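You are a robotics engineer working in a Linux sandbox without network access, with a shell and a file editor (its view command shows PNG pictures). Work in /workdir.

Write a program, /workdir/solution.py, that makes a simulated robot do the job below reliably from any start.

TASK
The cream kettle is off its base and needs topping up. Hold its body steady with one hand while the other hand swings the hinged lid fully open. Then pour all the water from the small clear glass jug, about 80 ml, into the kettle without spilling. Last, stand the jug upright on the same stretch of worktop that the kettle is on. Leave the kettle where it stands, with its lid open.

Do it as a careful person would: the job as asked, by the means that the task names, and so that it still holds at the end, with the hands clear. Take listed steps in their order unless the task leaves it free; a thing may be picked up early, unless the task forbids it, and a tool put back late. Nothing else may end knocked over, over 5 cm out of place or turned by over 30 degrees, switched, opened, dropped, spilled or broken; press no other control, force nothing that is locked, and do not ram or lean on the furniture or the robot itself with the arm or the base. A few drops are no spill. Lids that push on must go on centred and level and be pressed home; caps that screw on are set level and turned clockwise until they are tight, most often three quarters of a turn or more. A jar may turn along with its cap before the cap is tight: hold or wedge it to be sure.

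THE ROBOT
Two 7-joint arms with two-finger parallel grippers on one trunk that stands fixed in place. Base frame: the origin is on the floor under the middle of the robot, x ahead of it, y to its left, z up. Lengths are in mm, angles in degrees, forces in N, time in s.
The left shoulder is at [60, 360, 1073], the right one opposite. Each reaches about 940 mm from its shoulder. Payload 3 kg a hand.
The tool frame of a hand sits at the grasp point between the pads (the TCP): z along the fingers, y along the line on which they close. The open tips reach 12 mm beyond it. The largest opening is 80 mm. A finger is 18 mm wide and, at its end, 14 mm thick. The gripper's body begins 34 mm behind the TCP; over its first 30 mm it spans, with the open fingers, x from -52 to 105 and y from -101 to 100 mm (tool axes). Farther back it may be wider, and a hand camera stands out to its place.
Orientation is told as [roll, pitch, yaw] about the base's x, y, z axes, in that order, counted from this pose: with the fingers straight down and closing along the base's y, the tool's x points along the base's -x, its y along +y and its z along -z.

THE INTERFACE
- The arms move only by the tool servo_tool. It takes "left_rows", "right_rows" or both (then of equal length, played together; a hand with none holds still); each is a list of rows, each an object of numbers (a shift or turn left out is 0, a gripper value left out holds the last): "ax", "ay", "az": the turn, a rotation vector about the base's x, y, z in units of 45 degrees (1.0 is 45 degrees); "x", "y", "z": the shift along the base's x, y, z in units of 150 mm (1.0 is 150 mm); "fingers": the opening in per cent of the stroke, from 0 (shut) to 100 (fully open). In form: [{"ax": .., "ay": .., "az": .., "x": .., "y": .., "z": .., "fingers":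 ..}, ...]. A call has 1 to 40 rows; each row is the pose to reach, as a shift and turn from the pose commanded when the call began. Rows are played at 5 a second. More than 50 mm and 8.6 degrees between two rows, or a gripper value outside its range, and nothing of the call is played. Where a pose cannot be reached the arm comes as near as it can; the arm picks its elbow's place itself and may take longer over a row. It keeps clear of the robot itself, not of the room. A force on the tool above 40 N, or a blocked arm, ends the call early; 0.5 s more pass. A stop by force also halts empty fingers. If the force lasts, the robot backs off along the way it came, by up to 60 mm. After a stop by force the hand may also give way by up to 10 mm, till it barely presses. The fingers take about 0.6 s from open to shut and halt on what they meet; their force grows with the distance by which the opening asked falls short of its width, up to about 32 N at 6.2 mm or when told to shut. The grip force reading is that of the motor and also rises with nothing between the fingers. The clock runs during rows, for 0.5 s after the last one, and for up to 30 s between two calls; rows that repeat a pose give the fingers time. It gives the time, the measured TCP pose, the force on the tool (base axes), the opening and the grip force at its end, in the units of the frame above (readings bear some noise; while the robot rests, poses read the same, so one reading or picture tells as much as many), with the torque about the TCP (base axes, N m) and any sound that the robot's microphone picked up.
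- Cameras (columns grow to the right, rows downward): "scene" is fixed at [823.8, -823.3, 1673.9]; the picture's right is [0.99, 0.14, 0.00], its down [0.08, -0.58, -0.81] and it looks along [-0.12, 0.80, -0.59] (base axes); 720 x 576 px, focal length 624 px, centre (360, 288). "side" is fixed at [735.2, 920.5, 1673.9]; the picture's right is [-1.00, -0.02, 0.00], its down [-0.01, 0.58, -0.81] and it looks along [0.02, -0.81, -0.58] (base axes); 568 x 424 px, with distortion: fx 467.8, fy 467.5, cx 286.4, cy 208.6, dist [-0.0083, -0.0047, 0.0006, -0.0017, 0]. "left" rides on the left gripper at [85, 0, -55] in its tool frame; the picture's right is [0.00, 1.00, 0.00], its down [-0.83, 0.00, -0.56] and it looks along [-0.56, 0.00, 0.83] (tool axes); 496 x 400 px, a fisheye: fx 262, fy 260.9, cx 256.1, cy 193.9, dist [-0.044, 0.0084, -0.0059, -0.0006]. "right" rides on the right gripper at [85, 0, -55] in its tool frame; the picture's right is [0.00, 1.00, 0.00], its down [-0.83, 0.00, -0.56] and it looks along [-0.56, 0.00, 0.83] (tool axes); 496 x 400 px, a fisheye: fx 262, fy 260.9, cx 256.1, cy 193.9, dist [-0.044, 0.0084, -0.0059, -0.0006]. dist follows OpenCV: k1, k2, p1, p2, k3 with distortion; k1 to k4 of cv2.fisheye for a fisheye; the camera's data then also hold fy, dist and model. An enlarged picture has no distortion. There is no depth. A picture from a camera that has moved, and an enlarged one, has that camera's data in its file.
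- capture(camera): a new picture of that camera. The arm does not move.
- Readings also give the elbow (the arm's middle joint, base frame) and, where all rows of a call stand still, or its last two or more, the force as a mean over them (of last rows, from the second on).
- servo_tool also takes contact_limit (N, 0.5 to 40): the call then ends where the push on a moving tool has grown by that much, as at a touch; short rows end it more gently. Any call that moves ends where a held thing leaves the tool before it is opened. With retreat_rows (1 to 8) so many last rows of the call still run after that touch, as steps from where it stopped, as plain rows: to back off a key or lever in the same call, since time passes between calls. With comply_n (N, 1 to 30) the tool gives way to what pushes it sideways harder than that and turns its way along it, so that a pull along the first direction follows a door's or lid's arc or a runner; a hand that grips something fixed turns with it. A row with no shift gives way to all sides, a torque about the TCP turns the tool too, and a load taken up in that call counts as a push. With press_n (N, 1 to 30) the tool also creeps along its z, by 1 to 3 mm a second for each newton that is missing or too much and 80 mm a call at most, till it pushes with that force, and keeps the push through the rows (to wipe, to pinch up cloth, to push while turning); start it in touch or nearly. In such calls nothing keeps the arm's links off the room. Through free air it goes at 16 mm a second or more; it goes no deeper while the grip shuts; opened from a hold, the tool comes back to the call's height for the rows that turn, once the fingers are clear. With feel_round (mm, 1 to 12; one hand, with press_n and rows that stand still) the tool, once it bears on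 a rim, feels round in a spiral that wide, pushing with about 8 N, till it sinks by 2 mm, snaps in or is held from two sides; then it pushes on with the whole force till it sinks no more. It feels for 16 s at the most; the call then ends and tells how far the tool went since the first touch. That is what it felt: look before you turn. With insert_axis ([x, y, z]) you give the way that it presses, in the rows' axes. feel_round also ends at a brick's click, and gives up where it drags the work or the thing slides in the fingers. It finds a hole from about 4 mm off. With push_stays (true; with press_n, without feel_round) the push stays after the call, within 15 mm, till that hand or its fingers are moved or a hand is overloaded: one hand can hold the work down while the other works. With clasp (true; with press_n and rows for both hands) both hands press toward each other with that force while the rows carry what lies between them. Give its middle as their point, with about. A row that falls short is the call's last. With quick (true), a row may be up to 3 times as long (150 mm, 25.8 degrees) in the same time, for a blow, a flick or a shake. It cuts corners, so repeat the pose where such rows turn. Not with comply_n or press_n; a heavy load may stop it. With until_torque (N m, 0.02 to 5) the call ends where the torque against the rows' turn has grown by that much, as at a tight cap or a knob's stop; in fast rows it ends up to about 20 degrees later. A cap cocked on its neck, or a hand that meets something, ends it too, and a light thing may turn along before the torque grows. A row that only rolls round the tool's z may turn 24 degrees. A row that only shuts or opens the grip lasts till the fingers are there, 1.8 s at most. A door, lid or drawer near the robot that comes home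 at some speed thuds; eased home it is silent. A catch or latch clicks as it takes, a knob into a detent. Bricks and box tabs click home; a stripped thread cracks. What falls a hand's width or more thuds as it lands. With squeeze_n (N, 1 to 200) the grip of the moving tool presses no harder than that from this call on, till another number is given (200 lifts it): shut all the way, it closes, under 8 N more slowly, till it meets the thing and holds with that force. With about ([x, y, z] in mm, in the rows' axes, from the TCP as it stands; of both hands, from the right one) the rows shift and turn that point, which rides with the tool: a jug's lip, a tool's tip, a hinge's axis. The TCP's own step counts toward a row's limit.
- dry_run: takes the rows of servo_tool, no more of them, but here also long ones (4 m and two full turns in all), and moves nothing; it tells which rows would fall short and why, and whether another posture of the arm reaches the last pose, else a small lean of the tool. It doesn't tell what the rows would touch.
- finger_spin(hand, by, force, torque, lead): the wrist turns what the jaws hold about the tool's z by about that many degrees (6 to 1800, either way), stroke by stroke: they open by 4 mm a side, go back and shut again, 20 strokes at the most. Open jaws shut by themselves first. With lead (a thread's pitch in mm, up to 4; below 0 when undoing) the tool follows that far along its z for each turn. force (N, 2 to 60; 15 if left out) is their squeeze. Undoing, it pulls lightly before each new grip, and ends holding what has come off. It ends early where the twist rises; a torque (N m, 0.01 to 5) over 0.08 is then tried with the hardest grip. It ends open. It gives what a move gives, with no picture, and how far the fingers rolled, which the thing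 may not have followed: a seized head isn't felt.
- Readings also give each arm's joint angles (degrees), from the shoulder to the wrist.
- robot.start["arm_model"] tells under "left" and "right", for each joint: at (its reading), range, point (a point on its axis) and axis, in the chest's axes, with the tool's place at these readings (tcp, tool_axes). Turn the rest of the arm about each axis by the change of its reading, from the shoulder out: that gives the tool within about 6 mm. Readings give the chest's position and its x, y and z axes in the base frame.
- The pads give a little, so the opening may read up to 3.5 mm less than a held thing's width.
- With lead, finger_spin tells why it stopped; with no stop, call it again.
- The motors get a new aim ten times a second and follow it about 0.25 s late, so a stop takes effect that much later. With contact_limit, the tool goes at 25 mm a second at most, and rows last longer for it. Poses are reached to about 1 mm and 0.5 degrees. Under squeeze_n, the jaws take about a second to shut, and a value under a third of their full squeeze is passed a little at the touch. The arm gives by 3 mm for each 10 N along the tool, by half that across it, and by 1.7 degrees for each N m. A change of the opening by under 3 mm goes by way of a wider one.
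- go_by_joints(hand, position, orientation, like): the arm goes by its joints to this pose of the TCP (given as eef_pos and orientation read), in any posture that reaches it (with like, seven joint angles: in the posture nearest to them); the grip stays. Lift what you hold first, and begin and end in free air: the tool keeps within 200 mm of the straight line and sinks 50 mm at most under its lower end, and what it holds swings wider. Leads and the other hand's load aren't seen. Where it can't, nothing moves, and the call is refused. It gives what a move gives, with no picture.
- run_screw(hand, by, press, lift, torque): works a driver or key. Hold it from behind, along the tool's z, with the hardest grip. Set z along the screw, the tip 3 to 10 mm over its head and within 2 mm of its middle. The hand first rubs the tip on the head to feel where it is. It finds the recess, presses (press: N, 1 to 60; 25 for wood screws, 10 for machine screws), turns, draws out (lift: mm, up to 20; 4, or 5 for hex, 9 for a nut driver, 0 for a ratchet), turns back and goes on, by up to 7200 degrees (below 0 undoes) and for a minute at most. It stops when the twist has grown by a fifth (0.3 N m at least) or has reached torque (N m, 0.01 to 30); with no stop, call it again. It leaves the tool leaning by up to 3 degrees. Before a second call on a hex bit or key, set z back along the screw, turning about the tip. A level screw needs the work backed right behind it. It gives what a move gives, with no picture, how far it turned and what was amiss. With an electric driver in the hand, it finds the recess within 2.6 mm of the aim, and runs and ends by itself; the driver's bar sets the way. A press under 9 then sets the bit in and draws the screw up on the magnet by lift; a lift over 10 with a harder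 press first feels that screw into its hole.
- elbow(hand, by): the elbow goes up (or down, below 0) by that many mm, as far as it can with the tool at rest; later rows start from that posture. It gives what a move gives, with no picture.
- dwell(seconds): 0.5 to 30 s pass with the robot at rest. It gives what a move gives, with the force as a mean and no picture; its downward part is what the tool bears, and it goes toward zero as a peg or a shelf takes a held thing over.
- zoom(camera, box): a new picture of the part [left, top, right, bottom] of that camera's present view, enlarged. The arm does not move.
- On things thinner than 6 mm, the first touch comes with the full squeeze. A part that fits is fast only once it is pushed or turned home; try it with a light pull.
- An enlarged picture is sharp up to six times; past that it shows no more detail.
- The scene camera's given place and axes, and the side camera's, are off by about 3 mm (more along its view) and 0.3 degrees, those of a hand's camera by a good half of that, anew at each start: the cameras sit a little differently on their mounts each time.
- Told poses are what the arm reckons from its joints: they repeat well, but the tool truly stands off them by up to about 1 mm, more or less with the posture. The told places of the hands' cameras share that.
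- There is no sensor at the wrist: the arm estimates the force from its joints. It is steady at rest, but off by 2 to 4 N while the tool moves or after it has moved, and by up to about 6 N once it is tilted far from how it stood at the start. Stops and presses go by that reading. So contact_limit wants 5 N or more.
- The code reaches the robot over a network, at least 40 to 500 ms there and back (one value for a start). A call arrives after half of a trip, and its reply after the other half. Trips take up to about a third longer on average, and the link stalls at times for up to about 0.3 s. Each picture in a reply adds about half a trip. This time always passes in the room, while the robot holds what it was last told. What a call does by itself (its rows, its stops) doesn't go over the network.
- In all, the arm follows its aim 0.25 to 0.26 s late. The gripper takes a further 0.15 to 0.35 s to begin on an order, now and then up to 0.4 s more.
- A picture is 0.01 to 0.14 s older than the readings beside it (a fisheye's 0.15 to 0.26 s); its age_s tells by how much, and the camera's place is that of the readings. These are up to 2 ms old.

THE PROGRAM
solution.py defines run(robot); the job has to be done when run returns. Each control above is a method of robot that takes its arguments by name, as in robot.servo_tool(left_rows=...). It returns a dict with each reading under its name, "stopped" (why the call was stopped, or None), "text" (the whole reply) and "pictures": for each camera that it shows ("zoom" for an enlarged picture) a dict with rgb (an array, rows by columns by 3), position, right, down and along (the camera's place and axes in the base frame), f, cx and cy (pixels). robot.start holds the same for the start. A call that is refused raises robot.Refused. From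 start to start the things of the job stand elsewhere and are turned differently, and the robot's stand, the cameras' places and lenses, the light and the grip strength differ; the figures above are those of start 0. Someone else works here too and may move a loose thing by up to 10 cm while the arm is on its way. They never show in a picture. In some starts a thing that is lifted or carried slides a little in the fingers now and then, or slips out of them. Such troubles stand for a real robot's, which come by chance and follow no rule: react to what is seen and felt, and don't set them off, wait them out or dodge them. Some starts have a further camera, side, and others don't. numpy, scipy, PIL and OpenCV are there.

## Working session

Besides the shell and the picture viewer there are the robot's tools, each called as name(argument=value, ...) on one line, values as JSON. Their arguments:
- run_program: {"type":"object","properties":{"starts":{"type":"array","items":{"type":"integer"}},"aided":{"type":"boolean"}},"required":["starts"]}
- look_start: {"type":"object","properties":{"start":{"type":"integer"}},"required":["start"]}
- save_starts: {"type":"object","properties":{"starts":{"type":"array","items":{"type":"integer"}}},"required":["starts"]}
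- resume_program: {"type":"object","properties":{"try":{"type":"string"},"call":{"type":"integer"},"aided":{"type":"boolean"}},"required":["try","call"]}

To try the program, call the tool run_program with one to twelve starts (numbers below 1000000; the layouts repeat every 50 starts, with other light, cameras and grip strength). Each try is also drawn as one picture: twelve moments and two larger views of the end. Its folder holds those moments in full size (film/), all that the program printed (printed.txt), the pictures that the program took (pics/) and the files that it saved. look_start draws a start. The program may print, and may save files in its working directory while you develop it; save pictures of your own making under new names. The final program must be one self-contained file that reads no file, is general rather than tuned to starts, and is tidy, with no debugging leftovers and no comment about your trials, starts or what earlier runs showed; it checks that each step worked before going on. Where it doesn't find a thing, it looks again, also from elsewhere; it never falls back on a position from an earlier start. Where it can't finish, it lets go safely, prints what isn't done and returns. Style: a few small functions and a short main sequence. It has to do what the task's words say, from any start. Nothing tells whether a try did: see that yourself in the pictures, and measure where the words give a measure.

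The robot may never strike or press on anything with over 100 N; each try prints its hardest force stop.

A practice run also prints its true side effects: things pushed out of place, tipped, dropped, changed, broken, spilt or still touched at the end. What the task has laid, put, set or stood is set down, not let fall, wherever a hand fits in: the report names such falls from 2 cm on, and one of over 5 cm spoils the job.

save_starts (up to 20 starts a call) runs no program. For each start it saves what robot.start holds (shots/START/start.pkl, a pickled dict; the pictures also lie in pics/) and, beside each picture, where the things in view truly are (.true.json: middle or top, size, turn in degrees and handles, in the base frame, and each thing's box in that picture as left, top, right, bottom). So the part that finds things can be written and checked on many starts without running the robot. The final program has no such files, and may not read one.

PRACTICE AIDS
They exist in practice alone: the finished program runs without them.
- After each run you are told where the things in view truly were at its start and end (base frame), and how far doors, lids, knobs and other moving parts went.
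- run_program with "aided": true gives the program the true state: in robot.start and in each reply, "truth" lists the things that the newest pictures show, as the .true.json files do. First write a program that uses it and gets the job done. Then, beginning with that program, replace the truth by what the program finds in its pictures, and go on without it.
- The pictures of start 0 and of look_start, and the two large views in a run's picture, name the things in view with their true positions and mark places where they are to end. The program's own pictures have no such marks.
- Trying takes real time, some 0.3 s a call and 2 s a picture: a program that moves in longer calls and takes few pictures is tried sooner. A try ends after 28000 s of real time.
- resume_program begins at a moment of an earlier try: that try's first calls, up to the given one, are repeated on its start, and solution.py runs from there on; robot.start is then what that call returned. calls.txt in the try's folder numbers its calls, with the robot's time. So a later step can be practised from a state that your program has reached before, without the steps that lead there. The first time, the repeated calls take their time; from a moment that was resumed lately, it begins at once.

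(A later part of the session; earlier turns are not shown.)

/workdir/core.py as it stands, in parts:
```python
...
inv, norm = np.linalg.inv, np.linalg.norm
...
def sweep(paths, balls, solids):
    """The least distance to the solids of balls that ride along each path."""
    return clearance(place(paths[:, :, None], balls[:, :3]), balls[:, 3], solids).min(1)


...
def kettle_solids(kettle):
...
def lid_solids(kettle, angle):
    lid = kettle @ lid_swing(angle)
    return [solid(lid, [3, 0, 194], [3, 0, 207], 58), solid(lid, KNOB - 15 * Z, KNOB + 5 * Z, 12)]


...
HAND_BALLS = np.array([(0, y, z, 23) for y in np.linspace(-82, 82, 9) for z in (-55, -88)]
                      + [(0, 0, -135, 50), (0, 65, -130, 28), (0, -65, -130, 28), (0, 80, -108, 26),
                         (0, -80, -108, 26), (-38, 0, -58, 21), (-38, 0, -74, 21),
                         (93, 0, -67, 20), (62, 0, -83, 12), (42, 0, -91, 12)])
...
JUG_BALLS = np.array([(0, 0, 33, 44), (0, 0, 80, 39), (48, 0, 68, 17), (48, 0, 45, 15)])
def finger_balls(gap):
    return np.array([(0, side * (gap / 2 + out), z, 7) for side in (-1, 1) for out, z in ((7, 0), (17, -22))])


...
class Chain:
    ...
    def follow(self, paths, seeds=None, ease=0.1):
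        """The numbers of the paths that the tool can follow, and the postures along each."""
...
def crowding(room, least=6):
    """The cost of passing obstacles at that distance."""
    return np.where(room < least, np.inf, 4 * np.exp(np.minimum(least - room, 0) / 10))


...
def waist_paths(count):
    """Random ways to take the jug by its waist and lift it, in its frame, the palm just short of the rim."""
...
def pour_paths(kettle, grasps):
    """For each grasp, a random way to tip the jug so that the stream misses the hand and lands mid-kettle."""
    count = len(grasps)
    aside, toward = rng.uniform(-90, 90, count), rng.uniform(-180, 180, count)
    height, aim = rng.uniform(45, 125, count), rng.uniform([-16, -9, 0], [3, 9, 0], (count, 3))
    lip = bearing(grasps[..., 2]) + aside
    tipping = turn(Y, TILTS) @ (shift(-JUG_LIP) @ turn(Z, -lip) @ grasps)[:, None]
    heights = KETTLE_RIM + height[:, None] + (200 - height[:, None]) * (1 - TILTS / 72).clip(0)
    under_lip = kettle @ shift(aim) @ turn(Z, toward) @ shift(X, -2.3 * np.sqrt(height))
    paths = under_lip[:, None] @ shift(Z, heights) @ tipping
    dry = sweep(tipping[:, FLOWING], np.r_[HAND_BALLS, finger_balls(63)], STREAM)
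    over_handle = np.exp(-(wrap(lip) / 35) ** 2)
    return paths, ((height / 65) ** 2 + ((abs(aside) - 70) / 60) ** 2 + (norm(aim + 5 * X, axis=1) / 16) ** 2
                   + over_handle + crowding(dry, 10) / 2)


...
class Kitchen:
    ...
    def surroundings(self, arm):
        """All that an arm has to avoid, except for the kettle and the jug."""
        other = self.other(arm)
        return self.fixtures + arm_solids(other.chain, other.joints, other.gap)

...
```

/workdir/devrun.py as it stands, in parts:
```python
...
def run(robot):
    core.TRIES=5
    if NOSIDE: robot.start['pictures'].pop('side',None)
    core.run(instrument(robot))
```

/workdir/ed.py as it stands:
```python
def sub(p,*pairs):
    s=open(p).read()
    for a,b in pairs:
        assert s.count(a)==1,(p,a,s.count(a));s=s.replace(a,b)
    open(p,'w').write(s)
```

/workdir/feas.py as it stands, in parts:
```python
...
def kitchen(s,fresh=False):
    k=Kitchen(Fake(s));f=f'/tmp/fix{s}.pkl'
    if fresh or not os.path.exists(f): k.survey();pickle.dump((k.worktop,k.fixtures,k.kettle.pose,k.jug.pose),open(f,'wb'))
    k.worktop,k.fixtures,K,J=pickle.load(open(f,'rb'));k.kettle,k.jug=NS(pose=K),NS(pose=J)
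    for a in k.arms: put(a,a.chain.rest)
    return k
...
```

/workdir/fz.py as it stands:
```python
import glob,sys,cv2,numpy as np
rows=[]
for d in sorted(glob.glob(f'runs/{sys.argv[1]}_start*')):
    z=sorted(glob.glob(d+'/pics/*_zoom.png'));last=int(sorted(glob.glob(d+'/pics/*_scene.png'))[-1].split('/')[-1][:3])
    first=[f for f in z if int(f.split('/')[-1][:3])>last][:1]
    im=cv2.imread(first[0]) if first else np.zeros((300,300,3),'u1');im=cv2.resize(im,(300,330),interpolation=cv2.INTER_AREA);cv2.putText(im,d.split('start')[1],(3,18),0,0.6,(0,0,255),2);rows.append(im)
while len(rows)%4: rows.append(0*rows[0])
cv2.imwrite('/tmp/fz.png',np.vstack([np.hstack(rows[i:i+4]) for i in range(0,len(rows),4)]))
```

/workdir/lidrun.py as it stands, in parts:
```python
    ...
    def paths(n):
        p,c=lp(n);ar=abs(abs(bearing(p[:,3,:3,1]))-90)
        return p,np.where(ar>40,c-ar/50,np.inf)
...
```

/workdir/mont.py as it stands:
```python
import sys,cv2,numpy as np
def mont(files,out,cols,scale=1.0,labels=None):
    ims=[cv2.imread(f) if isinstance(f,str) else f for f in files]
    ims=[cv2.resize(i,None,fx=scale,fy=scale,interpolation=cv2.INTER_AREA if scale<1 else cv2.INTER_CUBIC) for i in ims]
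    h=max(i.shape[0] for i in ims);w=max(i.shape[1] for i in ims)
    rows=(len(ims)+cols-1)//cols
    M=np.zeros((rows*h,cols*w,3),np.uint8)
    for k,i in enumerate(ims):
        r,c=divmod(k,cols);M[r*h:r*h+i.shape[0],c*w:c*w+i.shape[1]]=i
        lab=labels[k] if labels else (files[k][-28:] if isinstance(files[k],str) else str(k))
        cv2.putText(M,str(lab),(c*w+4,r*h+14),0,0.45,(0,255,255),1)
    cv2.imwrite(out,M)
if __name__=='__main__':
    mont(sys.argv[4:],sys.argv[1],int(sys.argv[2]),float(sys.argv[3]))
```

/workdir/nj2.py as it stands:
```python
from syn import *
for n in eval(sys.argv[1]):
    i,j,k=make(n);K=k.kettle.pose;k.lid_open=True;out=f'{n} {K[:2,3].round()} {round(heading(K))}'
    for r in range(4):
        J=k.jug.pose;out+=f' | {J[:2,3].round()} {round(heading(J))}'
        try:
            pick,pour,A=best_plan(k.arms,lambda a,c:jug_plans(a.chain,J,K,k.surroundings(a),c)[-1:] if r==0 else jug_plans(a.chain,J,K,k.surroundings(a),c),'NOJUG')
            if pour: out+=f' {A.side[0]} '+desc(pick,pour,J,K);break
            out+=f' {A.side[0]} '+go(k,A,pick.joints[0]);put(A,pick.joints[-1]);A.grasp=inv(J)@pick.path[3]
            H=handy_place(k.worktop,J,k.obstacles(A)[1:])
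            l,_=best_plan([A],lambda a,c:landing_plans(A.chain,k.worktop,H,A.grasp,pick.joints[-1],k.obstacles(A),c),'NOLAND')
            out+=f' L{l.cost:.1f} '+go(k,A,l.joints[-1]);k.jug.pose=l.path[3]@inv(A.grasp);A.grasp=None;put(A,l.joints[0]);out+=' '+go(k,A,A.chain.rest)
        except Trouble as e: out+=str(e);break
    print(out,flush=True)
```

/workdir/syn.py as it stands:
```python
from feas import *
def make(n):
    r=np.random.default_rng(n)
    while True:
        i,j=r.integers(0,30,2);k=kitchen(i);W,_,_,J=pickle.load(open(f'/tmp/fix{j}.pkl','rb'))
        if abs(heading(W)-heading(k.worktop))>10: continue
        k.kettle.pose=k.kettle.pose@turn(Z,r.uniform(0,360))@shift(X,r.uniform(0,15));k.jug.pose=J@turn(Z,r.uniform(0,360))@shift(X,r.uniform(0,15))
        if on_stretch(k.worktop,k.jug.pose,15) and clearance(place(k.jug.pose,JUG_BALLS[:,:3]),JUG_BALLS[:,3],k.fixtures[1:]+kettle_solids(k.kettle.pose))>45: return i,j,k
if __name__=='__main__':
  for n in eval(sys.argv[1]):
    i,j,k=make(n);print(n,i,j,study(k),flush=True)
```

run_program(starts=[30,31,32,33,34,35,36,37,38,39])

```text
start 30: the program ran to its end; ended at 234 s after 89 calls; force stops 0; side effects: none; picture: runs/039_start30/film.png
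truly, at the start (base frame, mm): kettle middle [715.0, -168.0, 1008.0], turned 24.0 degrees; kettle lid middle [689.0, -179.0, 1109.0], turned to -0.0 degrees (shut 0.0, open 82.0); glass jug middle [784.0, 304.0, 960.0], turned -22.0 degrees; right sink unit worktop top [838.0, -22.0, 910.0], turned -90.0 degrees
truly, at the end (base frame, mm): kettle middle [716.0, -168.0, 1008.0], turned 24.0 degrees; kettle lid middle [736.0, -159.0, 1166.0], turned to 81.8 degrees (shut 0.0, open 82.0); glass jug middle [797.0, 271.0, 960.0], turned -8.0 degrees; right sink unit worktop top [838.0, -22.0, 910.0], turned -90.0 degrees
truly, parts that move: kettle lid turns from 0 (shut) to 82 (open) degrees: -0 at the start, -0 to 81.9 on the way, 81.8 at the end; kettle switch turns from 0 (shut) to 14 (open) degrees: -0 at the start, -0 to -0 on the way, 0 at the end; sink unit cupboard drawer slides from 0 (shut) to 475 (open) mm: 0 at the start, 0 to 0 on the way, 0 at the end; tap spout turns from 0 (shut) to 60 (open) degrees: 0 at the start, 0 to 0 on the way, 0 at the end; tap lever turns from 0 (shut) to 40 (open) degrees: 0 at the start, 0 to 0 on the way, 0 at the end
Done.

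start 31: the program ran to its end; ended at 217 s after 91 calls; force stops 0; side effects: none; picture: runs/039_start31/film.png
truly, at the start (base frame, mm): kettle middle [726.0, -83.0, 1008.0], turned -80.0 degrees; kettle lid middle [722.0, -55.0, 1109.0], turned to -0.0 degrees (shut 0.0, open 82.0); glass jug middle [694.0, 126.0, 960.0], turned 31.0 degrees; right sink unit worktop top [838.0, 27.0, 910.0], turned -90.0 degrees
truly, at the end (base frame, mm): kettle middle [725.0, -82.0, 1008.0], turned -81.0 degrees; kettle lid middle [729.0, -104.0, 1166.0], turned to 81.8 degrees (shut 0.0, open 82.0); glass jug middle [681.0, 137.0, 960.0], turned 25.0 degrees; right sink unit worktop top [838.0, 27.0, 910.0], turned -90.0 degrees
truly, parts that move: kettle lid turns from 0 (shut) to 82 (open) degrees: -0 at the start, -0 to 82 on the way, 81.8 at the end; kettle switch turns from 0 (shut) to 14 (open) degrees: -0 at the start, -0 to -0 on the way, 0 at the end; sink unit cupboard drawer slides from 0 (shut) to 475 (open) mm: 0 at the start, 0 to 0 on the way, 0 at the end
Done.

start 32: the program ran to its end; ended at 222 s after 86 calls; force stops 0; side effects: none; picture: runs/039_start32/film.png
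truly, at the start (base frame, mm): kettle middle [654.0, -212.0, 1008.0], turned 40.0 degrees; kettle lid middle [632.0, -229.0, 1109.0], turned to -0.0 degrees (shut 0.0, open 82.0); glass jug middle [546.0, 115.0, 960.0], turned -87.0 degrees; right sink unit worktop top [788.0, -22.0, 910.0], turned -90.0 degrees
truly, at the end (base frame, mm): kettle middle [654.0, -211.0, 1008.0], turned 39.0 degrees; kettle lid middle [670.0, -197.0, 1166.0], turned to 81.8 degrees (shut 0.0, open 82.0); glass jug middle [562.0, 122.0, 960.0], turned -76.0 degrees; right sink unit worktop top [788.0, -22.0, 910.0], turned -90.0 degrees
truly, parts that move: kettle lid turns from 0 (shut) to 82 (open) degrees: -0 at the start, -0 to 82 on the way, 81.8 at the end; kettle switch turns from 0 (shut) to 14 (open) degrees: -0 at the start, -0 to -0 on the way, 0 at the end; sink unit cupboard drawer slides from 0 (shut) to 475 (open) mm: 0 at the start, 0 to 0 on the way, 0 at the end
Done.

start 33: the program ran to its end; ended at 216 s after 82 calls; force stops 0; side effects: none; picture: runs/039_start33/film.png
truly, at the start (base frame, mm): kettle middle [611.0, -219.0, 1008.0], turned -82.0 degrees; kettle lid middle [608.0, -191.0, 1109.0], turned to -0.0 degrees (shut 0.0, open 82.0); glass jug middle [750.0, 122.0, 960.0], turned 19.0 degrees; right sink unit worktop top [838.0, 27.0, 910.0], turned -90.0 degrees
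truly, at the end (base frame, mm): kettle middle [612.0, -219.0, 1008.0], turned -82.0 degrees; kettle lid middle [616.0, -240.0, 1166.0], turned to 81.8 degrees (shut 0.0, open 82.0); glass jug middle [732.0, 113.0, 960.0], turned 28.0 degrees; right sink unit worktop top [838.0, 27.0, 910.0], turned -90.0 degrees
truly, parts that move: kettle lid turns from 0 (shut) to 82 (open) degrees: -0 at the start, -0 to 81.8 on the way, 81.8 at the end; kettle switch turns from 0 (shut) to 14 (open) degrees: -0 at the start, -0 to -0 on the way, 0 at the end; sink unit cupboard drawer slides from 0 (shut) to 475 (open) mm: 0 at the start, 0 to 0 on the way, 0 at the end
Done.

start 34: the program ran to its end; ended at 230 s after 83 calls; force stops 0; side effects: none; picture: runs/039_start34/film.png
truly, at the start (base frame, mm): kettle middle [574.0, 14.0, 1008.0], turned 118.0 degrees; kettle lid middle [587.0, -11.0, 1109.0], turned to -0.0 degrees (shut 0.0, open 82.0); glass jug middle [764.0, 37.0, 960.0], turned -92.0 degrees; right sink unit worktop top [788.0, -22.0, 910.0], turned -90.0 degrees
truly, at the end (base frame, mm): kettle middle [574.0, 14.0, 1008.0], turned 118.0 degrees; kettle lid middle [563.0, 33.0, 1166.0], turned to 81.8 degrees (shut 0.0, open 82.0); glass jug middle [777.0, 42.0, 960.0], turned -81.0 degrees; right sink unit worktop top [788.0, -22.0, 910.0], turned -90.0 degrees
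truly, parts that move: kettle lid turns from 0 (shut) to 82 (open) degrees: -0 at the start, -0 to 81.9 on the way, 81.8 at the end; kettle switch turns from 0 (shut) to 14 (open) degrees: -0 at the start, -0 to -0 on the way, 0 at the end; sink unit cupboard drawer slides from 0 (shut) to 475 (open) mm: 0 at the start, 0 to 0 on the way, 0 at the end
Done.

start 35: the program ran to its end; ended at 292 s after 118 calls; force stops 0; side effects: none; picture: runs/039_start35/film.png
truly, at the start (base frame, mm): kettle middle [812.0, 129.0, 1008.0], turned -179.0 degrees; kettle lid middle [840.0, 128.0, 1109.0], turned to -0.0 degrees (shut 0.0, open 82.0); glass jug middle [579.0, 386.0, 960.0], turned 13.0 degrees; right sink unit worktop top [788.0, 27.0, 910.0], turned -90.0 degrees
truly, at the end (base frame, mm): kettle middle [811.0, 128.0, 1008.0], turned -179.0 degrees; kettle lid middle [790.0, 127.0, 1166.0], turned to 81.8 degrees (shut 0.0, open 82.0); glass jug middle [564.0, 4.0, 960.0], turned 41.0 degrees; right sink unit worktop top [788.0, 27.0, 910.0], turned -90.0 degrees
truly, parts that move: kettle lid turns from 0 (shut) to 82 (open) degrees: -0 at the start, -0 to 81.9 on the way, 81.8 at the end; kettle switch turns from 0 (shut) to 14 (open) degrees: -0 at the start, -0 to -0 on the way, 0 at the end; sink unit cupboard drawer slides from 0 (shut) to 475 (open) mm: 0 at the start, 0 to 0 on the way, 0 at the end
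Done.

start 36: the program ran to its end; ended at 217 s after 86 calls; force stops 0; side effects: none; picture: runs/039_start36/film.png
truly, at the start (base frame, mm): kettle middle [700.0, -109.0, 1008.0], turned 51.0 degrees; kettle lid middle [682.0, -130.0, 1109.0], turned to -0.0 degrees (shut 0.0, open 82.0); glass jug middle [607.0, 389.0, 960.0], turned 94.0 degrees; right sink unit worktop top [838.0, 27.0, 910.0], turned -90.0 degrees
truly, at the end (base frame, mm): kettle middle [699.0, -109.0, 1008.0], turned 51.0 degrees; kettle lid middle [713.0, -92.0, 1166.0], turned to 81.8 degrees (shut 0.0, open 82.0); glass jug middle [628.0, 339.0, 960.0], turned 103.0 degrees; right sink unit worktop top [838.0, 27.0, 910.0], turned -90.0 degrees
truly, parts that move: kettle lid turns from 0 (shut) to 82 (open) degrees: -0 at the start, -0 to 81.9 on the way, 81.8 at the end; kettle switch turns from 0 (shut) to 14 (open) degrees: -0 at the start, -0 to -0 on the way, 0 at the end; sink unit cupboard drawer slides from 0 (shut) to 475 (open) mm: 0 at the start, 0 to 0 on the way, 0 at the end
Done.

start 37: the program ran to its end; ended at 294 s after 104 calls; force stops 0; side effects: none; picture: runs/039_start37/film.png
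truly, at the start (base frame, mm): kettle middle [630.0, -57.0, 1008.0], turned -23.0 degrees; kettle lid middle [604.0, -46.0, 1109.0], turned to -0.0 degrees (shut 0.0, open 82.0); glass jug middle [659.0, 261.0, 960.0], turned -73.0 degrees; right sink unit worktop top [788.0, 78.0, 910.0], turned -90.0 degrees; kettle switch middle [615.0, -155.0, 932.0], turned to -0.0 degrees (shut 0.0, open 14.0)
truly, at the end (base frame, mm): kettle middle [631.0, -58.0, 1008.0], turned -22.0 degrees; kettle lid middle [651.0, -65.0, 1166.0], turned to 81.8 degrees (shut 0.0, open 82.0); glass jug middle [643.0, 266.0, 960.0], turned -74.0 degrees; right sink unit worktop top [788.0, 78.0, 910.0], turned -90.0 degrees
truly, parts that move: kettle lid turns from 0 (shut) to 82 (open) degrees: -0 at the start, -0 to 81.9 on the way, 81.8 at the end; kettle switch turns from 0 (shut) to 14 (open) degrees: -0 at the start, -0 to -0 on the way, 0 at the end; sink unit cupboard drawer slides from 0 (shut) to 475 (open) mm: 0 at the start, 0 to 0 on the way, 0 at the end
Setback: the jug slipped as it was lifted.
Done.

start 38: the program ran to its end; ended at 232 s after 92 calls; force stops 0; side effects: none; picture: runs/039_start38/film.png
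truly, at the start (base frame, mm): kettle middle [653.0, -150.0, 1008.0], turned 9.0 degrees; kettle lid middle [625.0, -154.0, 1109.0], turned to -0.0 degrees (shut 0.0, open 82.0); glass jug middle [702.0, 116.0, 960.0], turned -109.0 degrees; right sink unit worktop top [788.0, 78.0, 910.0], turned -90.0 degrees
truly, at the end (base frame, mm): kettle middle [654.0, -151.0, 1008.0], turned 9.0 degrees; kettle lid middle [675.0, -147.0, 1166.0], turned to 81.8 degrees (shut 0.0, open 82.0); glass jug middle [695.0, 120.0, 960.0], turned -106.0 degrees; right sink unit worktop top [788.0, 78.0, 910.0], turned -90.0 degrees
truly, parts that move: kettle lid turns from 0 (shut) to 82 (open) degrees: -0 at the start, -0 to 82 on the way, 81.8 at the end; kettle switch turns from 0 (shut) to 14 (open) degrees: -0 at the start, -0 to -0 on the way, 0 at the end; sink unit cupboard drawer slides from 0 (shut) to 475 (open) mm: 0 at the start, 0 to 0 on the way, 0 at the end
Done.

start 39: the program ran to its end; ended at 208 s after 87 calls; force stops 0; side effects: none; picture: runs/039_start39/film.png
truly, at the start (base frame, mm): kettle middle [583.0, -54.0, 1008.0], turned -11.0 degrees; kettle lid middle [555.0, -48.0, 1109.0], turned to -0.0 degrees (shut 0.0, open 82.0); glass jug middle [624.0, 229.0, 960.0], turned -32.0 degrees; right sink unit worktop top [788.0, 27.0, 910.0], turned -90.0 degrees
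truly, at the end (base frame, mm): kettle middle [583.0, -55.0, 1008.0], turned -11.0 degrees; kettle lid middle [604.0, -59.0, 1166.0], turned to 81.8 degrees (shut 0.0, open 82.0); glass jug middle [598.0, 210.0, 960.0], turned -34.0 degrees; right sink unit worktop top [788.0, 27.0, 910.0], turned -90.0 degrees
truly, parts that move: kettle lid turns from 0 (shut) to 82 (open) degrees: -0 at the start, -0 to 81.9 on the way, 81.8 at the end; kettle switch turns from 0 (shut) to 14 (open) degrees: -0 at the start, -0 to -0 on the way, 0 at the end; sink unit cupboard drawer slides from 0 (shut) to 475 (open) mm: 0 at the start, 0 to 0 on the way, 0 at the end
Done.
```

```bash
cd /workdir && python fz.py 039
```

```text
(no output)
```

View /tmp/fz.png

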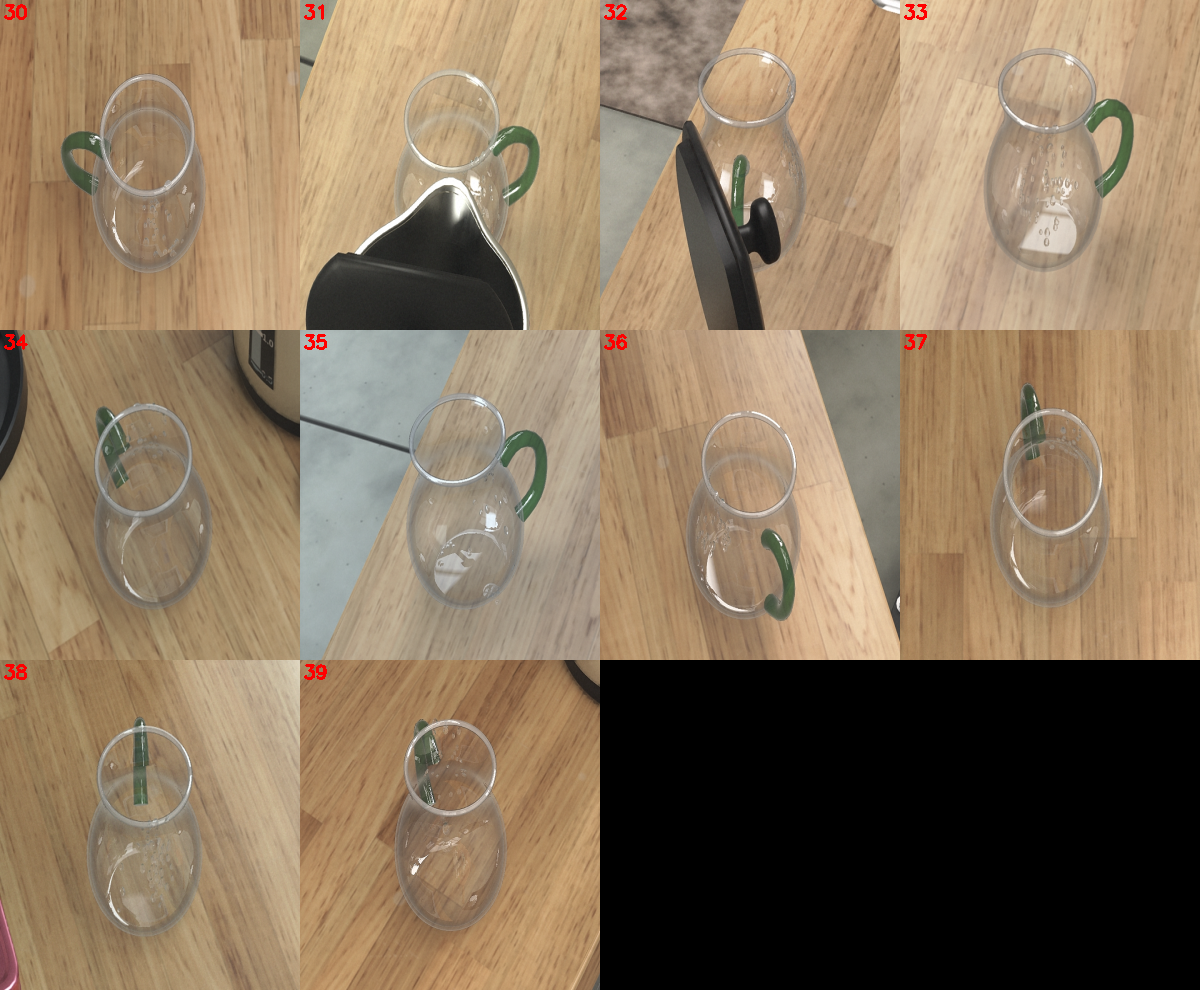

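View /workdir/runs/039_start35/film.png

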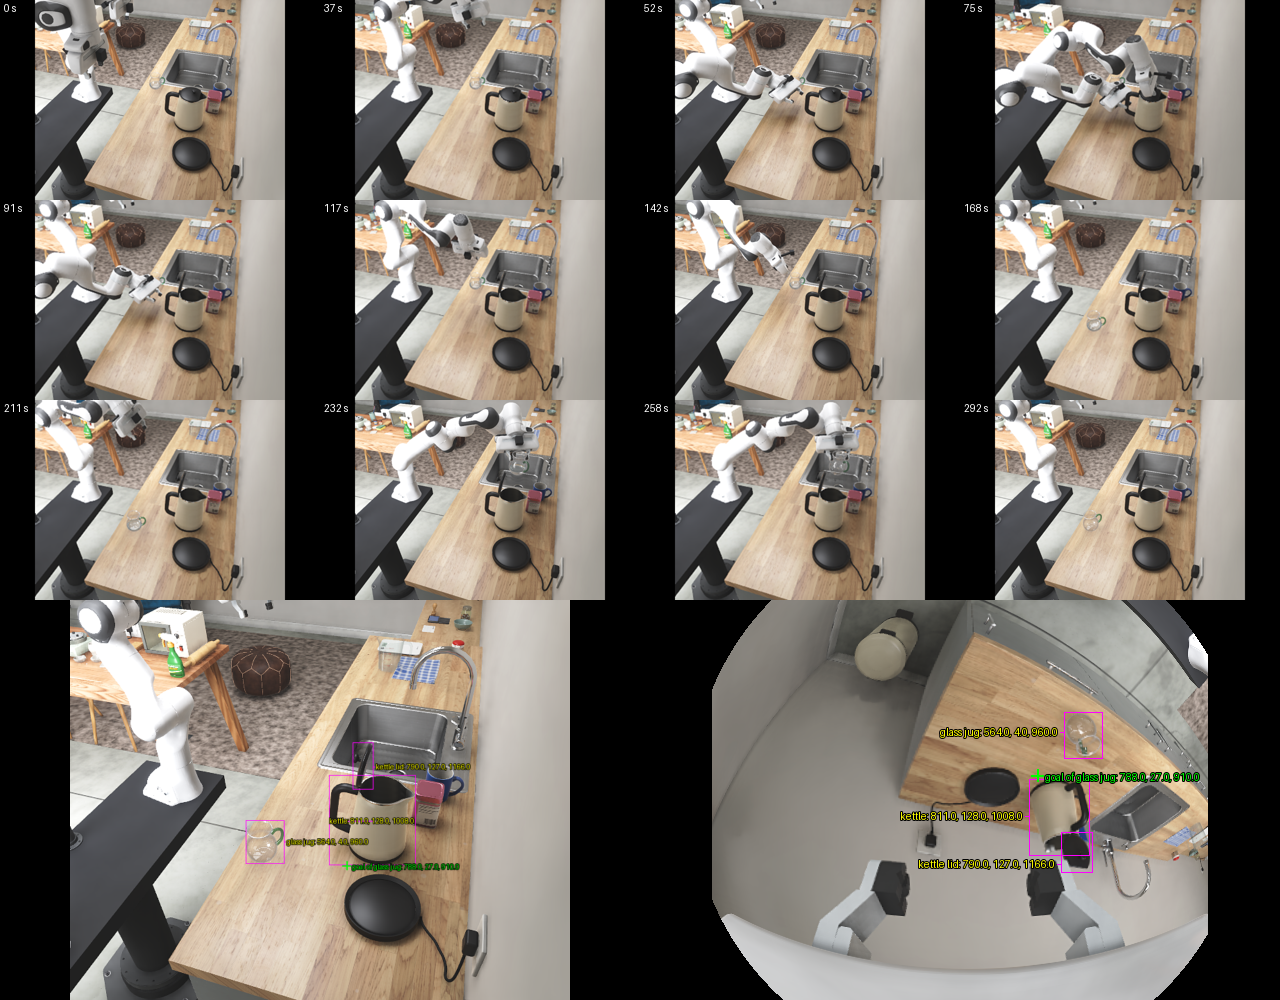

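save_starts(starts=[30,31,32,33,34,35,36,37,38,39])

```text
shots/30: start.pkl, pics/000_scene.true.json, pics/000_right.true.json, pics/000_left.true.json, pics/000_side.true.json
shots/31: start.pkl, pics/000_scene.true.json, pics/000_right.true.json, pics/000_left.true.json, pics/000_side.true.json
shots/32: start.pkl, pics/000_scene.true.json, pics/000_right.true.json, pics/000_left.true.json, pics/000_side.true.json
shots/33: start.pkl, pics/000_scene.true.json, pics/000_right.true.json, pics/000_left.true.json, pics/000_side.true.json
shots/34: start.pkl, pics/000_scene.true.json, pics/000_right.true.json, pics/000_left.true.json, pics/000_side.true.json
shots/35: start.pkl, pics/000_scene.true.json, pics/000_right.true.json, pics/000_left.true.json, pics/000_side.true.json
shots/36: start.pkl, pics/000_scene.true.json, pics/000_right.true.json, pics/000_left.true.json, pics/000_side.true.json
shots/37: start.pkl, pics/000_scene.true.json, pics/000_right.true.json, pics/000_left.true.json, pics/000_side.true.json
shots/38: start.pkl, pics/000_scene.true.json, pics/000_right.true.json, pics/000_left.true.json, pics/000_side.true.json
shots/39: start.pkl, pics/000_scene.true.json, pics/000_right.true.json, pics/000_left.true.json, pics/000_side.true.json
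```

```bash
cd /workdir && python - <<'E'
import glob,cv2
from mont import mont
F=[];L=[]
for s in (31,32):
    d=f'runs/039_start{s}';z=sorted(glob.glob(d+'/pics/*_zoom.png'));F+=[cv2.resize(cv2.imread(f),(280,300),interpolation=cv2.INTER_AREA) for f in z];L+=[f'{s} {f[-12:]}' for f in z]
mont(F,'/tmp/fz.png',5,1,L)
E
export OMP_NUM_THREADS=1; (python feas.py 'range(30,35)' > /tmp/a.txt &  python feas.py 'range(36,40)' > /tmp/b.txt; wait; cat /tmp/a.txt /tmp/b.txt)
sed 's/i,j,k=make(n)/k=kitchen(n)/' nj2.py > nj3.py; python nj3.py '[35]*6'
```

```text
30  Vr 2 dq110 - - lH 3.3+5.1 ar0 - - - - 6s | Vl 1 dq91 - - l 3.0+6.5 a17 az52 cam+ h72 to49 dq64 - 4:1.0 L1.2 4:1.1 - 10s
31  Vr 3 dq116 - - lS 3.0+4.2 ar0 - - - - 9s | Vl 0 dq86 - - l 2.3+6.7 a43 az-147 cam- h94 to-58 dq62 - 4:1.0 L0.5 4:1.0 - 11s
32  Vr 3 dq100 - - lH 2.5+3.6 ar0 - - - - 4s | Vl 2 dq61 - - r 1.9+5.8 a47 az-140 cam- h86 to74 dq36 4:1.0 4:1.2 L0.5 4:1.3 4:1.0 21s
33  Vr 4 dq53 - - lS 3.1+3.6 ar0 - - - - 9s | Vl 1 dq119 - - r 1.4+5.3 a18 az-21 cam+ h106 to-56 dq79 4:1.0 - L1.0 - 4:1.0 13s
34  Vl 3 dq83 - - lH 2.1+3.1 ar0 - - - - 9s | Vl 9 dq95 - - l 1.4+8.2 a18 az18 cam+ h123 to73 dq61 - - L0.8 - - 8s
36  Vr 2 dq101 - - lH 2.3+4.9 ar14 - - - - 9s | Vl 4 dq38 - - r 1.6+5.1 a38 az-35 cam- h107 to-72 dq75 - 4:1.0 L1.3 4:1.1 - 14s
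37  Vr 2 dq85 - - rH 2.4+6.1 ar30 - - - - 8s | Vl 1 dq79 - - l 0.9+5.4 a35 az-5 cam- h73 to-70 dq66 - - L0.9 - - 3s
38  Vr 5 dq102 - - lH 3.8+3.8 ar0 - - - - 9s | Vl 0 dq94 - - r 2.0+5.5 a47 az137 cam- h114 to-71 dq46 4:1.0 4:1.0 L0.7 4:1.0 4:1.0 20s
39  Vr 1 dq91 - - rH 2.5+4.4 ar0 - - - - 12s | Vl 2 dq62 - - r 1.4+5.5 a17 az25 cam+ h89 to62 dq69 4:1.0 4:1.0 L1.0 4:1.0 4:1.0 21s
35 [842. 129.] -179 | [567. 383.] 14 l - L0.4 - - | [573.  13.] 13 l 2.5+11.8 a33 az24 cam- h120 to82 dq126
35 [842. 129.] -179 | [567. 383.] 14 l - L0.4 - - | [585.  31.] 16 l - L0.4 - - | [585.  24.] 20 l - L0.4 - - | [579.  17.] 22 l - L0.4 - -
35 [842. 129.] -179 | [567. 383.] 14 l - L0.4 - - | [599.  24.] 12 l - L0.5 - - | [573.   4.] 17 l 1.3+11.2 a14 az-19 cam+ h122 to-95 dq79
35 [842. 129.] -179 | [567. 383.] 14 l - L0.4 4:1.0 - | [620.   7.] 13 l - L0.4 - - | [573. -11.] 16 l - L0.4 - - | [579.  19.] 19 l 4.0+10.4 a29 az-20 cam- h114 to83 dq97
35 [842. 129.] -179 | [567. 383.] 14 l - L0.4 4:1.0 - | [600.   0.] 12 l 1.4+11.2 a10 az-7 cam+ h118 to-99 dq76
35 [842. 129.] -179 | [567. 383.] 14 l - L0.4 4:1.0 - | [595.   1.] 13 l - L0.5 - - | [575.  -2.] 17 l - L0.5 - - | [591.  -1.] 21 l - L0.4 - -
```

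View /tmp/fz.png

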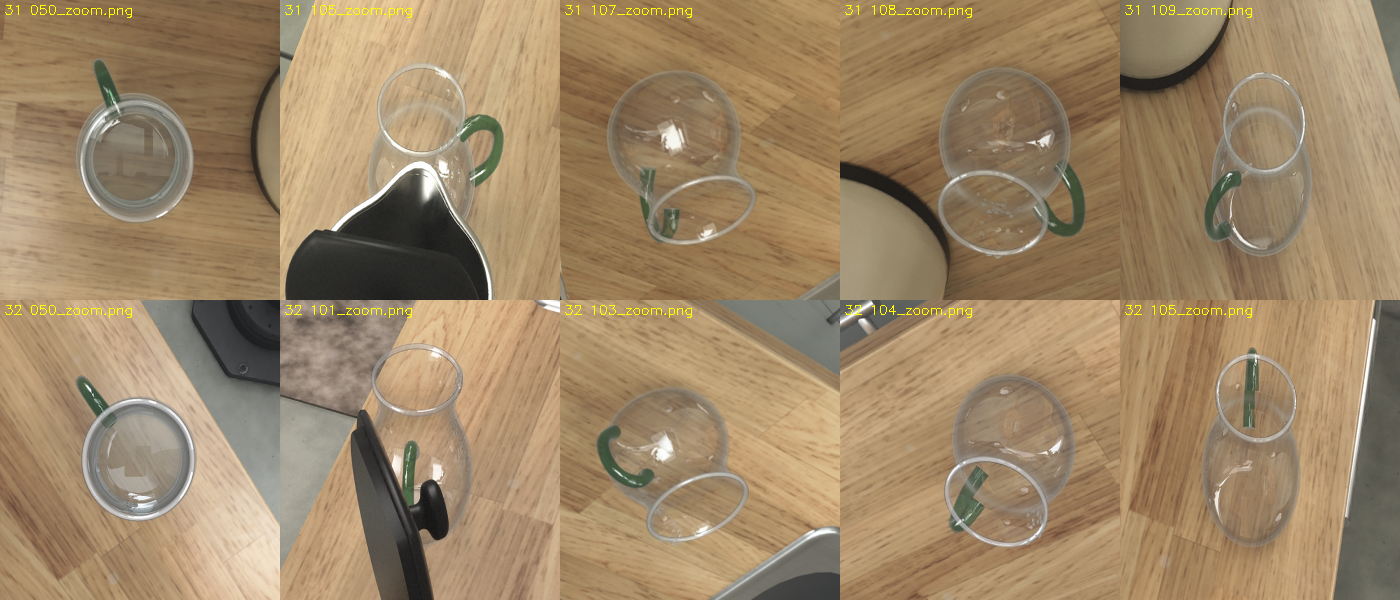

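```bash
cd /workdir && export OMP_NUM_THREADS=1; cat > p35.py <<'E'
from feas import *
import inspect
src=inspect.getsource(core.pour_paths).replace('rng.uniform(45, 125, count)','rng.uniform(45, 165, count)').replace('    lip = bearing','    global LAST; LAST=(aside,toward,height)\n    lip = bearing')
exec(src,core.__dict__)
k=kitchen(35);K=k.kettle.pose;k.lid_open=True
near=kettle_solids(K)+lid_solids(K,81)
for a in k.arms:
    t=time.time();N=60000
    g=waist_paths(N)[0][:,3];paths,c=core.pour_paths(K,g);aside,toward,height=core.LAST
    room=np.minimum(sweep(paths,HAND_BALLS,near),sweep(paths@inv(g)[:,None],JUG_BALLS,near));c=c+crowding(room,10)
    cl=np.flatnonzero(np.isfinite(c));t1=time.time()
    kept,tr=a.chain.follow(paths[cl]);ok=cl[kept];t2=time.time()
    print(a.side,len(cl),len(ok),round(t1-t),round(t2-t1))
    if not len(ok): continue
    r=a.chain.room(tr,finger_balls(60),near+k.surroundings(a)).min(1);ok=ok[r>6];pitch=np.degrees(np.arcsin(-g[:,2,2]))
    print(len(ok),np.histogram(height[ok],range(45,170,10))[0])
    for i in ok[np.argsort(height[ok])][:25]: print(f'h{height[i]:.0f} pitch{pitch[i]:.0f} cam{"+-"[int(g[i,2,0]<0)]} aside{aside[i]:.0f} to{toward[i]:.0f} room{room[i]:.0f} c{c[i]:.1f}')
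E
python p35.py
```

```text
left 11042 120 17 2
120 [ 0  0  0  0  0  1  5  5 22 22 35 30]
h100 pitch5 cam+ aside-46 to69 room11 c6.8
h108 pitch8 cam+ aside-37 to80 room18 c5.3
h110 pitch12 cam- aside-40 to68 room17 c5.8
h112 pitch8 cam- aside-49 to89 room10 c7.6
h113 pitch5 cam- aside-42 to62 room22 c5.0
h115 pitch7 cam- aside-48 to80 room15 c7.2
h116 pitch23 cam- aside-45 to82 room10 c7.8
h119 pitch6 cam+ aside-33 to78 room12 c7.6
h121 pitch16 cam+ aside-41 to88 room16 c6.2
h123 pitch10 cam- aside-48 to84 room16 c6.5
h123 pitch6 cam- aside-62 to54 room10 c8.6
h125 pitch15 cam+ aside-46 to81 room21 c5.6
h126 pitch17 cam+ aside-46 to77 room16 c6.7
h126 pitch18 cam- aside-49 to64 room20 c6.0
h127 pitch13 cam+ aside-52 to64 room17 c6.4
h127 pitch9 cam- aside-51 to64 room27 c5.6
h127 pitch17 cam- aside-40 to80 room22 c5.6
h127 pitch17 cam- aside-57 to57 room18 c6.5
h127 pitch17 cam- aside-52 to84 room15 c7.2
h128 pitch13 cam+ aside-40 to73 room25 c5.7
h128 pitch15 cam- aside-48 to78 room23 c5.6
h128 pitch13 cam+ aside-47 to73 room21 c6.0
h128 pitch24 cam- aside-57 to66 room12 c8.0
h129 pitch11 cam+ aside65 to-92 room10 c9.1
h129 pitch14 cam- aside-54 to80 room18 c6.6
right 11032 0 16 2
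```

```bash
cd /workdir && python - <<'E'
from ed import sub
sub('parts/30_plan.py',('rng.uniform(45, 125, count)','rng.triangular(40, 90, 175, count)'))
E
./build.sh; export OMP_NUM_THREADS=1; (python feas.py '[35]*5' > /tmp/a.txt &  python feas.py '[7,24,18,4,26,13,17]' > /tmp/b.txt; wait; cat /tmp/a.txt /tmp/b.txt)
python - <<'E'
s=open('/workdir/devrun.py').read()
s=s.replace("    core.TRIES=5\n","""    core.TRIES=5
    import inspect
    exec(inspect.getsource(core.pour_paths).replace('rng.triangular(40, 90, 175, count)','rng.uniform(160, 175, count)').replace('height / 65','height / 165'),core.__dict__)
""")
open('/workdir/solution.py','w').write(s)
E
```

```text
35  Vl 7 dq92 - - rH 2.7+3.6 ar0 - - - - 3s | Vl 1 dq49 - - l 3.2+10.3 a28 az-56 cam- h140 to60 dq106 - - L3.5 - - 21s
35  Vl 4 dq119 - - rH 2.4+3.8 ar0 4:1.0 - - 4:1.0 7s | Vl 1 dq38 - - l 2.9+9.1 a17 az-55 cam+ h110 to69 dq99 - 4:1.0 L0.9 4:1.0 - 16s
35  Vl 4 dq109 - - rH 2.3+4.1 ar0 - - - - 3s | Vl 4 dq50 - - l 3.7+12.5 a27 az16 cam+ h131 to88 dq72 - 4:1.0 L3.6 4:1.0 - 26s
35  Vl 5 dq132 - - rH 2.4+3.9 ar0 4:1.0 - - 4:1.0 10s | Vl 1 dq39 - - l 2.0+11.5 a36 az-43 cam- h146 to86 dq83 - 4:1.0 L1.5 4:1.0 - 26s
35  Vl 8 dq120 - - rH 2.4+3.9 ar0 - - - - 4s | Vl 1 dq55 - - l 2.1+10.2 a26 az-34 cam+ h151 to81 dq73 - - L1.4 - - 16s
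7  Vr 6 dq79 - - lH 2.2+3.0 ar0 - - - - 5s | Vl 3 dq77 - - r 1.9+8.7 a54 az-168 cam- h161 to22 dq56 - 4:1.1 L0.7 4:1.0 - 21s
24  Vl 7 dq78 - - lH 2.0+4.3 ar0 - - - - 4s | Vl 1 dq110 - - l 1.8+8.8 a54 az178 cam- h165 to-30 dq34 - 4:1.1 L1.2 4:1.2 - 8s
18  Vr 2 dq94 - - rH 2.4+3.1 ar0 - - - - 7s | Vl 2 dq37 - - r 2.4+7.8 a6 az-28 cam+ h149 to-64 dq62 4:1.0 4:1.1 L2.2 4:1.1 4:1.0 21s
4  Vl 2 dq81 - - rH 2.2+2.9 ar0 - - - - 6s | Vl 3 dq36 - - r 1.4+8.2 a45 az-33 cam- h144 to76 dq66 4:1.0 - L1.1 - 4:1.0 15s
26  Vr 5 dq67 - - lH 2.4+3.1 ar0 4:1.0 - - 4:1.1 13s | Vl 3 dq74 - - l 1.3+7.2 a9 az-22 cam+ h142 to3 dq70 - - L0.9 - - 6s
13  Vr 5 dq86 - - lH 2.3+3.3 ar0 4:1.0 - - 4:1.0 16s | Vl 1 dq111 - - r 1.1+7.7 a26 az6 cam+ h126 to80 dq39 4:1.0 - L0.9 - 4:1.0 15s
17  Vl 8 dq75 - - rH 2.2+3.2 ar0 4:1.0 - - 4:1.0 11s | Vl 2 dq71 - - l 2.0+7.6 a46 az-163 cam- h154 to70 dq65 - 4:1.0 L0.7 4:1.0 - 10s
```

run_program(starts=[85,457,474,80], aided=true)

```text
start 85: the program ran to its end; ended at 198 s after 98 calls; force stops 0; side effects: none; picture: runs/041_start85/film.png
truly, at the start (base frame, mm): kettle middle [812.0, 129.0, 1008.0], turned -179.0 degrees; kettle lid middle [840.0, 128.0, 1109.0], turned to -0.0 degrees (shut 0.0, open 82.0); glass jug middle [579.0, 386.0, 960.0], turned 13.0 degrees; right sink unit worktop top [788.0, 27.0, 910.0], turned -90.0 degrees
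truly, at the end (base frame, mm): kettle middle [811.0, 129.0, 1008.0], turned -179.0 degrees; kettle lid middle [790.0, 128.0, 1166.0], turned to 81.8 degrees (shut 0.0, open 82.0); glass jug middle [574.0, 332.0, 960.0], turned -3.0 degrees; right sink unit worktop top [788.0, 27.0, 910.0], turned -90.0 degrees
truly, parts that move: kettle lid turns from 0 (shut) to 82 (open) degrees: -0 at the start, -0 to 81.9 on the way, 81.8 at the end; kettle switch turns from 0 (shut) to 14 (open) degrees: -0 at the start, -0 to -0 on the way, 0 at the end; sink unit cupboard drawer slides from 0 (shut) to 475 (open) mm: 0 at the start, 0 to 0 on the way, 0 at the end; tap spout turns from 0 (shut) to 60 (open) degrees: 0 at the start, 0 to 0 on the way, 0 at the end
Done.

start 457: the program ran to its end; ended at 185 s after 94 calls; force stops 0; side effects: none; picture: runs/041_start457/film.png
truly, at the start (base frame, mm): kettle middle [688.0, -158.0, 1008.0], turned 106.0 degrees; kettle lid middle [695.0, -185.0, 1109.0], turned to -0.0 degrees (shut 0.0, open 82.0); glass jug middle [622.0, 287.0, 960.0], turned -121.0 degrees; right sink unit worktop top [788.0, 78.0, 910.0], turned -90.0 degrees
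truly, at the end (base frame, mm): kettle middle [686.0, -158.0, 1008.0], turned 106.0 degrees; kettle lid middle [680.0, -137.0, 1166.0], turned to 81.8 degrees (shut 0.0, open 82.0); glass jug middle [618.0, 277.0, 960.0], turned -120.0 degrees; right sink unit worktop top [788.0, 78.0, 910.0], turned -90.0 degrees
truly, parts that move: kettle lid turns from 0 (shut) to 82 (open) degrees: -0 at the start, -0 to 82 on the way, 81.8 at the end; kettle switch turns from 0 (shut) to 14 (open) degrees: -0 at the start, -0 to -0 on the way, 0 at the end; sink unit cupboard drawer slides from 0 (shut) to 475 (open) mm: 0 at the start, 0 to 0 on the way, 0 at the end
Done.

start 474: the program ran to its end; ended at 229 s after 95 calls; force stops 0; side effects: none; picture: runs/041_start474/film.png
truly, at the start (base frame, mm): kettle middle [604.0, 18.0, 1008.0], turned 58.0 degrees; kettle lid middle [588.0, -6.0, 1109.0], turned to -0.0 degrees (shut 0.0, open 82.0); glass jug middle [799.0, 170.0, 960.0], turned 177.0 degrees; right sink unit worktop top [788.0, -22.0, 910.0], turned -90.0 degrees
truly, at the end (base frame, mm): kettle middle [604.0, 18.0, 1008.0], turned 57.0 degrees; kettle lid middle [615.0, 37.0, 1166.0], turned to 81.8 degrees (shut 0.0, open 82.0); glass jug middle [746.0, 258.0, 960.0], turned 174.0 degrees; right sink unit worktop top [788.0, -22.0, 910.0], turned -90.0 degrees
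truly, parts that move: kettle lid turns from 0 (shut) to 82 (open) degrees: -0 at the start, -0 to 81.8 on the way, 81.8 at the end; kettle switch turns from 0 (shut) to 14 (open) degrees: -0 at the start, -0 to -0 on the way, 0 at the end; sink unit cupboard drawer slides from 0 (shut) to 475 (open) mm: 0 at the start, 0 to 0 on the way, 0 at the end; tap spout turns from 0 (shut) to 60 (open) degrees: 0 at the start, 0 to 0 on the way, 0 at the end; tap lever turns from 0 (shut) to 40 (open) degrees: 0 at the start, 0 to 0 on the way, 0 at the end
Done.

start 80: the program ran to its end; ended at 183 s after 94 calls; force stops 0; side effects: none; picture: runs/041_start80/film.png
truly, at the start (base frame, mm): kettle middle [715.0, -168.0, 1008.0], turned 24.0 degrees; kettle lid middle [689.0, -179.0, 1109.0], turned to -0.0 degrees (shut 0.0, open 82.0); glass jug middle [784.0, 304.0, 960.0], turned -22.0 degrees; right sink unit worktop top [838.0, -22.0, 910.0], turned -90.0 degrees
truly, at the end (base frame, mm): kettle middle [715.0, -167.0, 1008.0], turned 24.0 degrees; kettle lid middle [735.0, -158.0, 1166.0], turned to 81.8 degrees (shut 0.0, open 82.0); glass jug middle [811.0, 274.0, 960.0], turned -27.0 degrees; right sink unit worktop top [838.0, -22.0, 910.0], turned -90.0 degrees
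truly, parts that move: kettle lid turns from 0 (shut) to 82 (open) degrees: -0 at the start, -0 to 82 on the way, 81.8 at the end; kettle switch turns from 0 (shut) to 14 (open) degrees: -0 at the start, -0 to -0 on the way, 0 at the end; sink unit cupboard drawer slides from 0 (shut) to 475 (open) mm: 0 at the start, 0 to 0 on the way, 0 at the end; tap lever turns from 0 (shut) to 40 (open) degrees: 0 at the start, 0 to 0 on the way, 0 at the end; tap spout turns from 0 (shut) to 60 (open) degrees: 0 at the start, 0 to 0 on the way, 0 at the end
Done.
```

```bash
cd /workdir && cp good_039.py solution.py; grep -H "plan jug\|held" runs/040*/log.txt | cut -c10-
```

```text
grep: runs/040*/log.txt: No such file or directory
```

```bash
cd /workdir && grep -H "plan jug\|held mid" runs/041*/log.txt | cut -c10- ; python - <<'E'
import glob,cv2,json
from mont import mont
F=[];L=[]
for d in sorted(glob.glob('runs/041_start*')):
    fs=sorted(glob.glob(d+'/pics/*.png'));names=[f.split('_')[-1][:-4] for f in fs]
    sc=[i for i,n in enumerate(names) if n=='scene'];i=sc[-2]
    z=[f for f in fs[i:] if 'zoom' in f][0];im=cv2.imread(z);F.append(cv2.resize(im,None,fx=620/im.shape[0],fy=620/im.shape[0]));L.append(d[-8:])
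mont(F,'/tmp/fz.png',4,1,L)
E
```

```text
start457/log.txt:46 245s plan jug right 1.9+3.0 a55 az173 cam- h170 to-27 dq51 aside 38
start457/log.txt:69 490s held mid off [0.0, -2.0, 1.0] tilt 94 93 gap 63.0
start474/log.txt:47 268s plan jug left 2.0+2.6 a49 az-173 cam- h173 to-7 dq34 aside 50
start474/log.txt:70 555s held mid off [-0.0, -1.0, 1.0] tilt 93 93 gap 63.0
start80/log.txt:46 258s plan jug left 0.8+3.4 a42 az8 cam- h171 to8 dq70 aside 61
start80/log.txt:69 471s held mid off [3.0, -3.0, -1.0] tilt 91 93 gap 62.8
start85/log.txt:50 272s plan jug left 1.9+4.2 a36 az-46 cam- h174 to83 dq84 aside -45
start85/log.txt:73 507s held mid off [-0.0, 0.0, -0.0] tilt 94 93 gap 63.4
```

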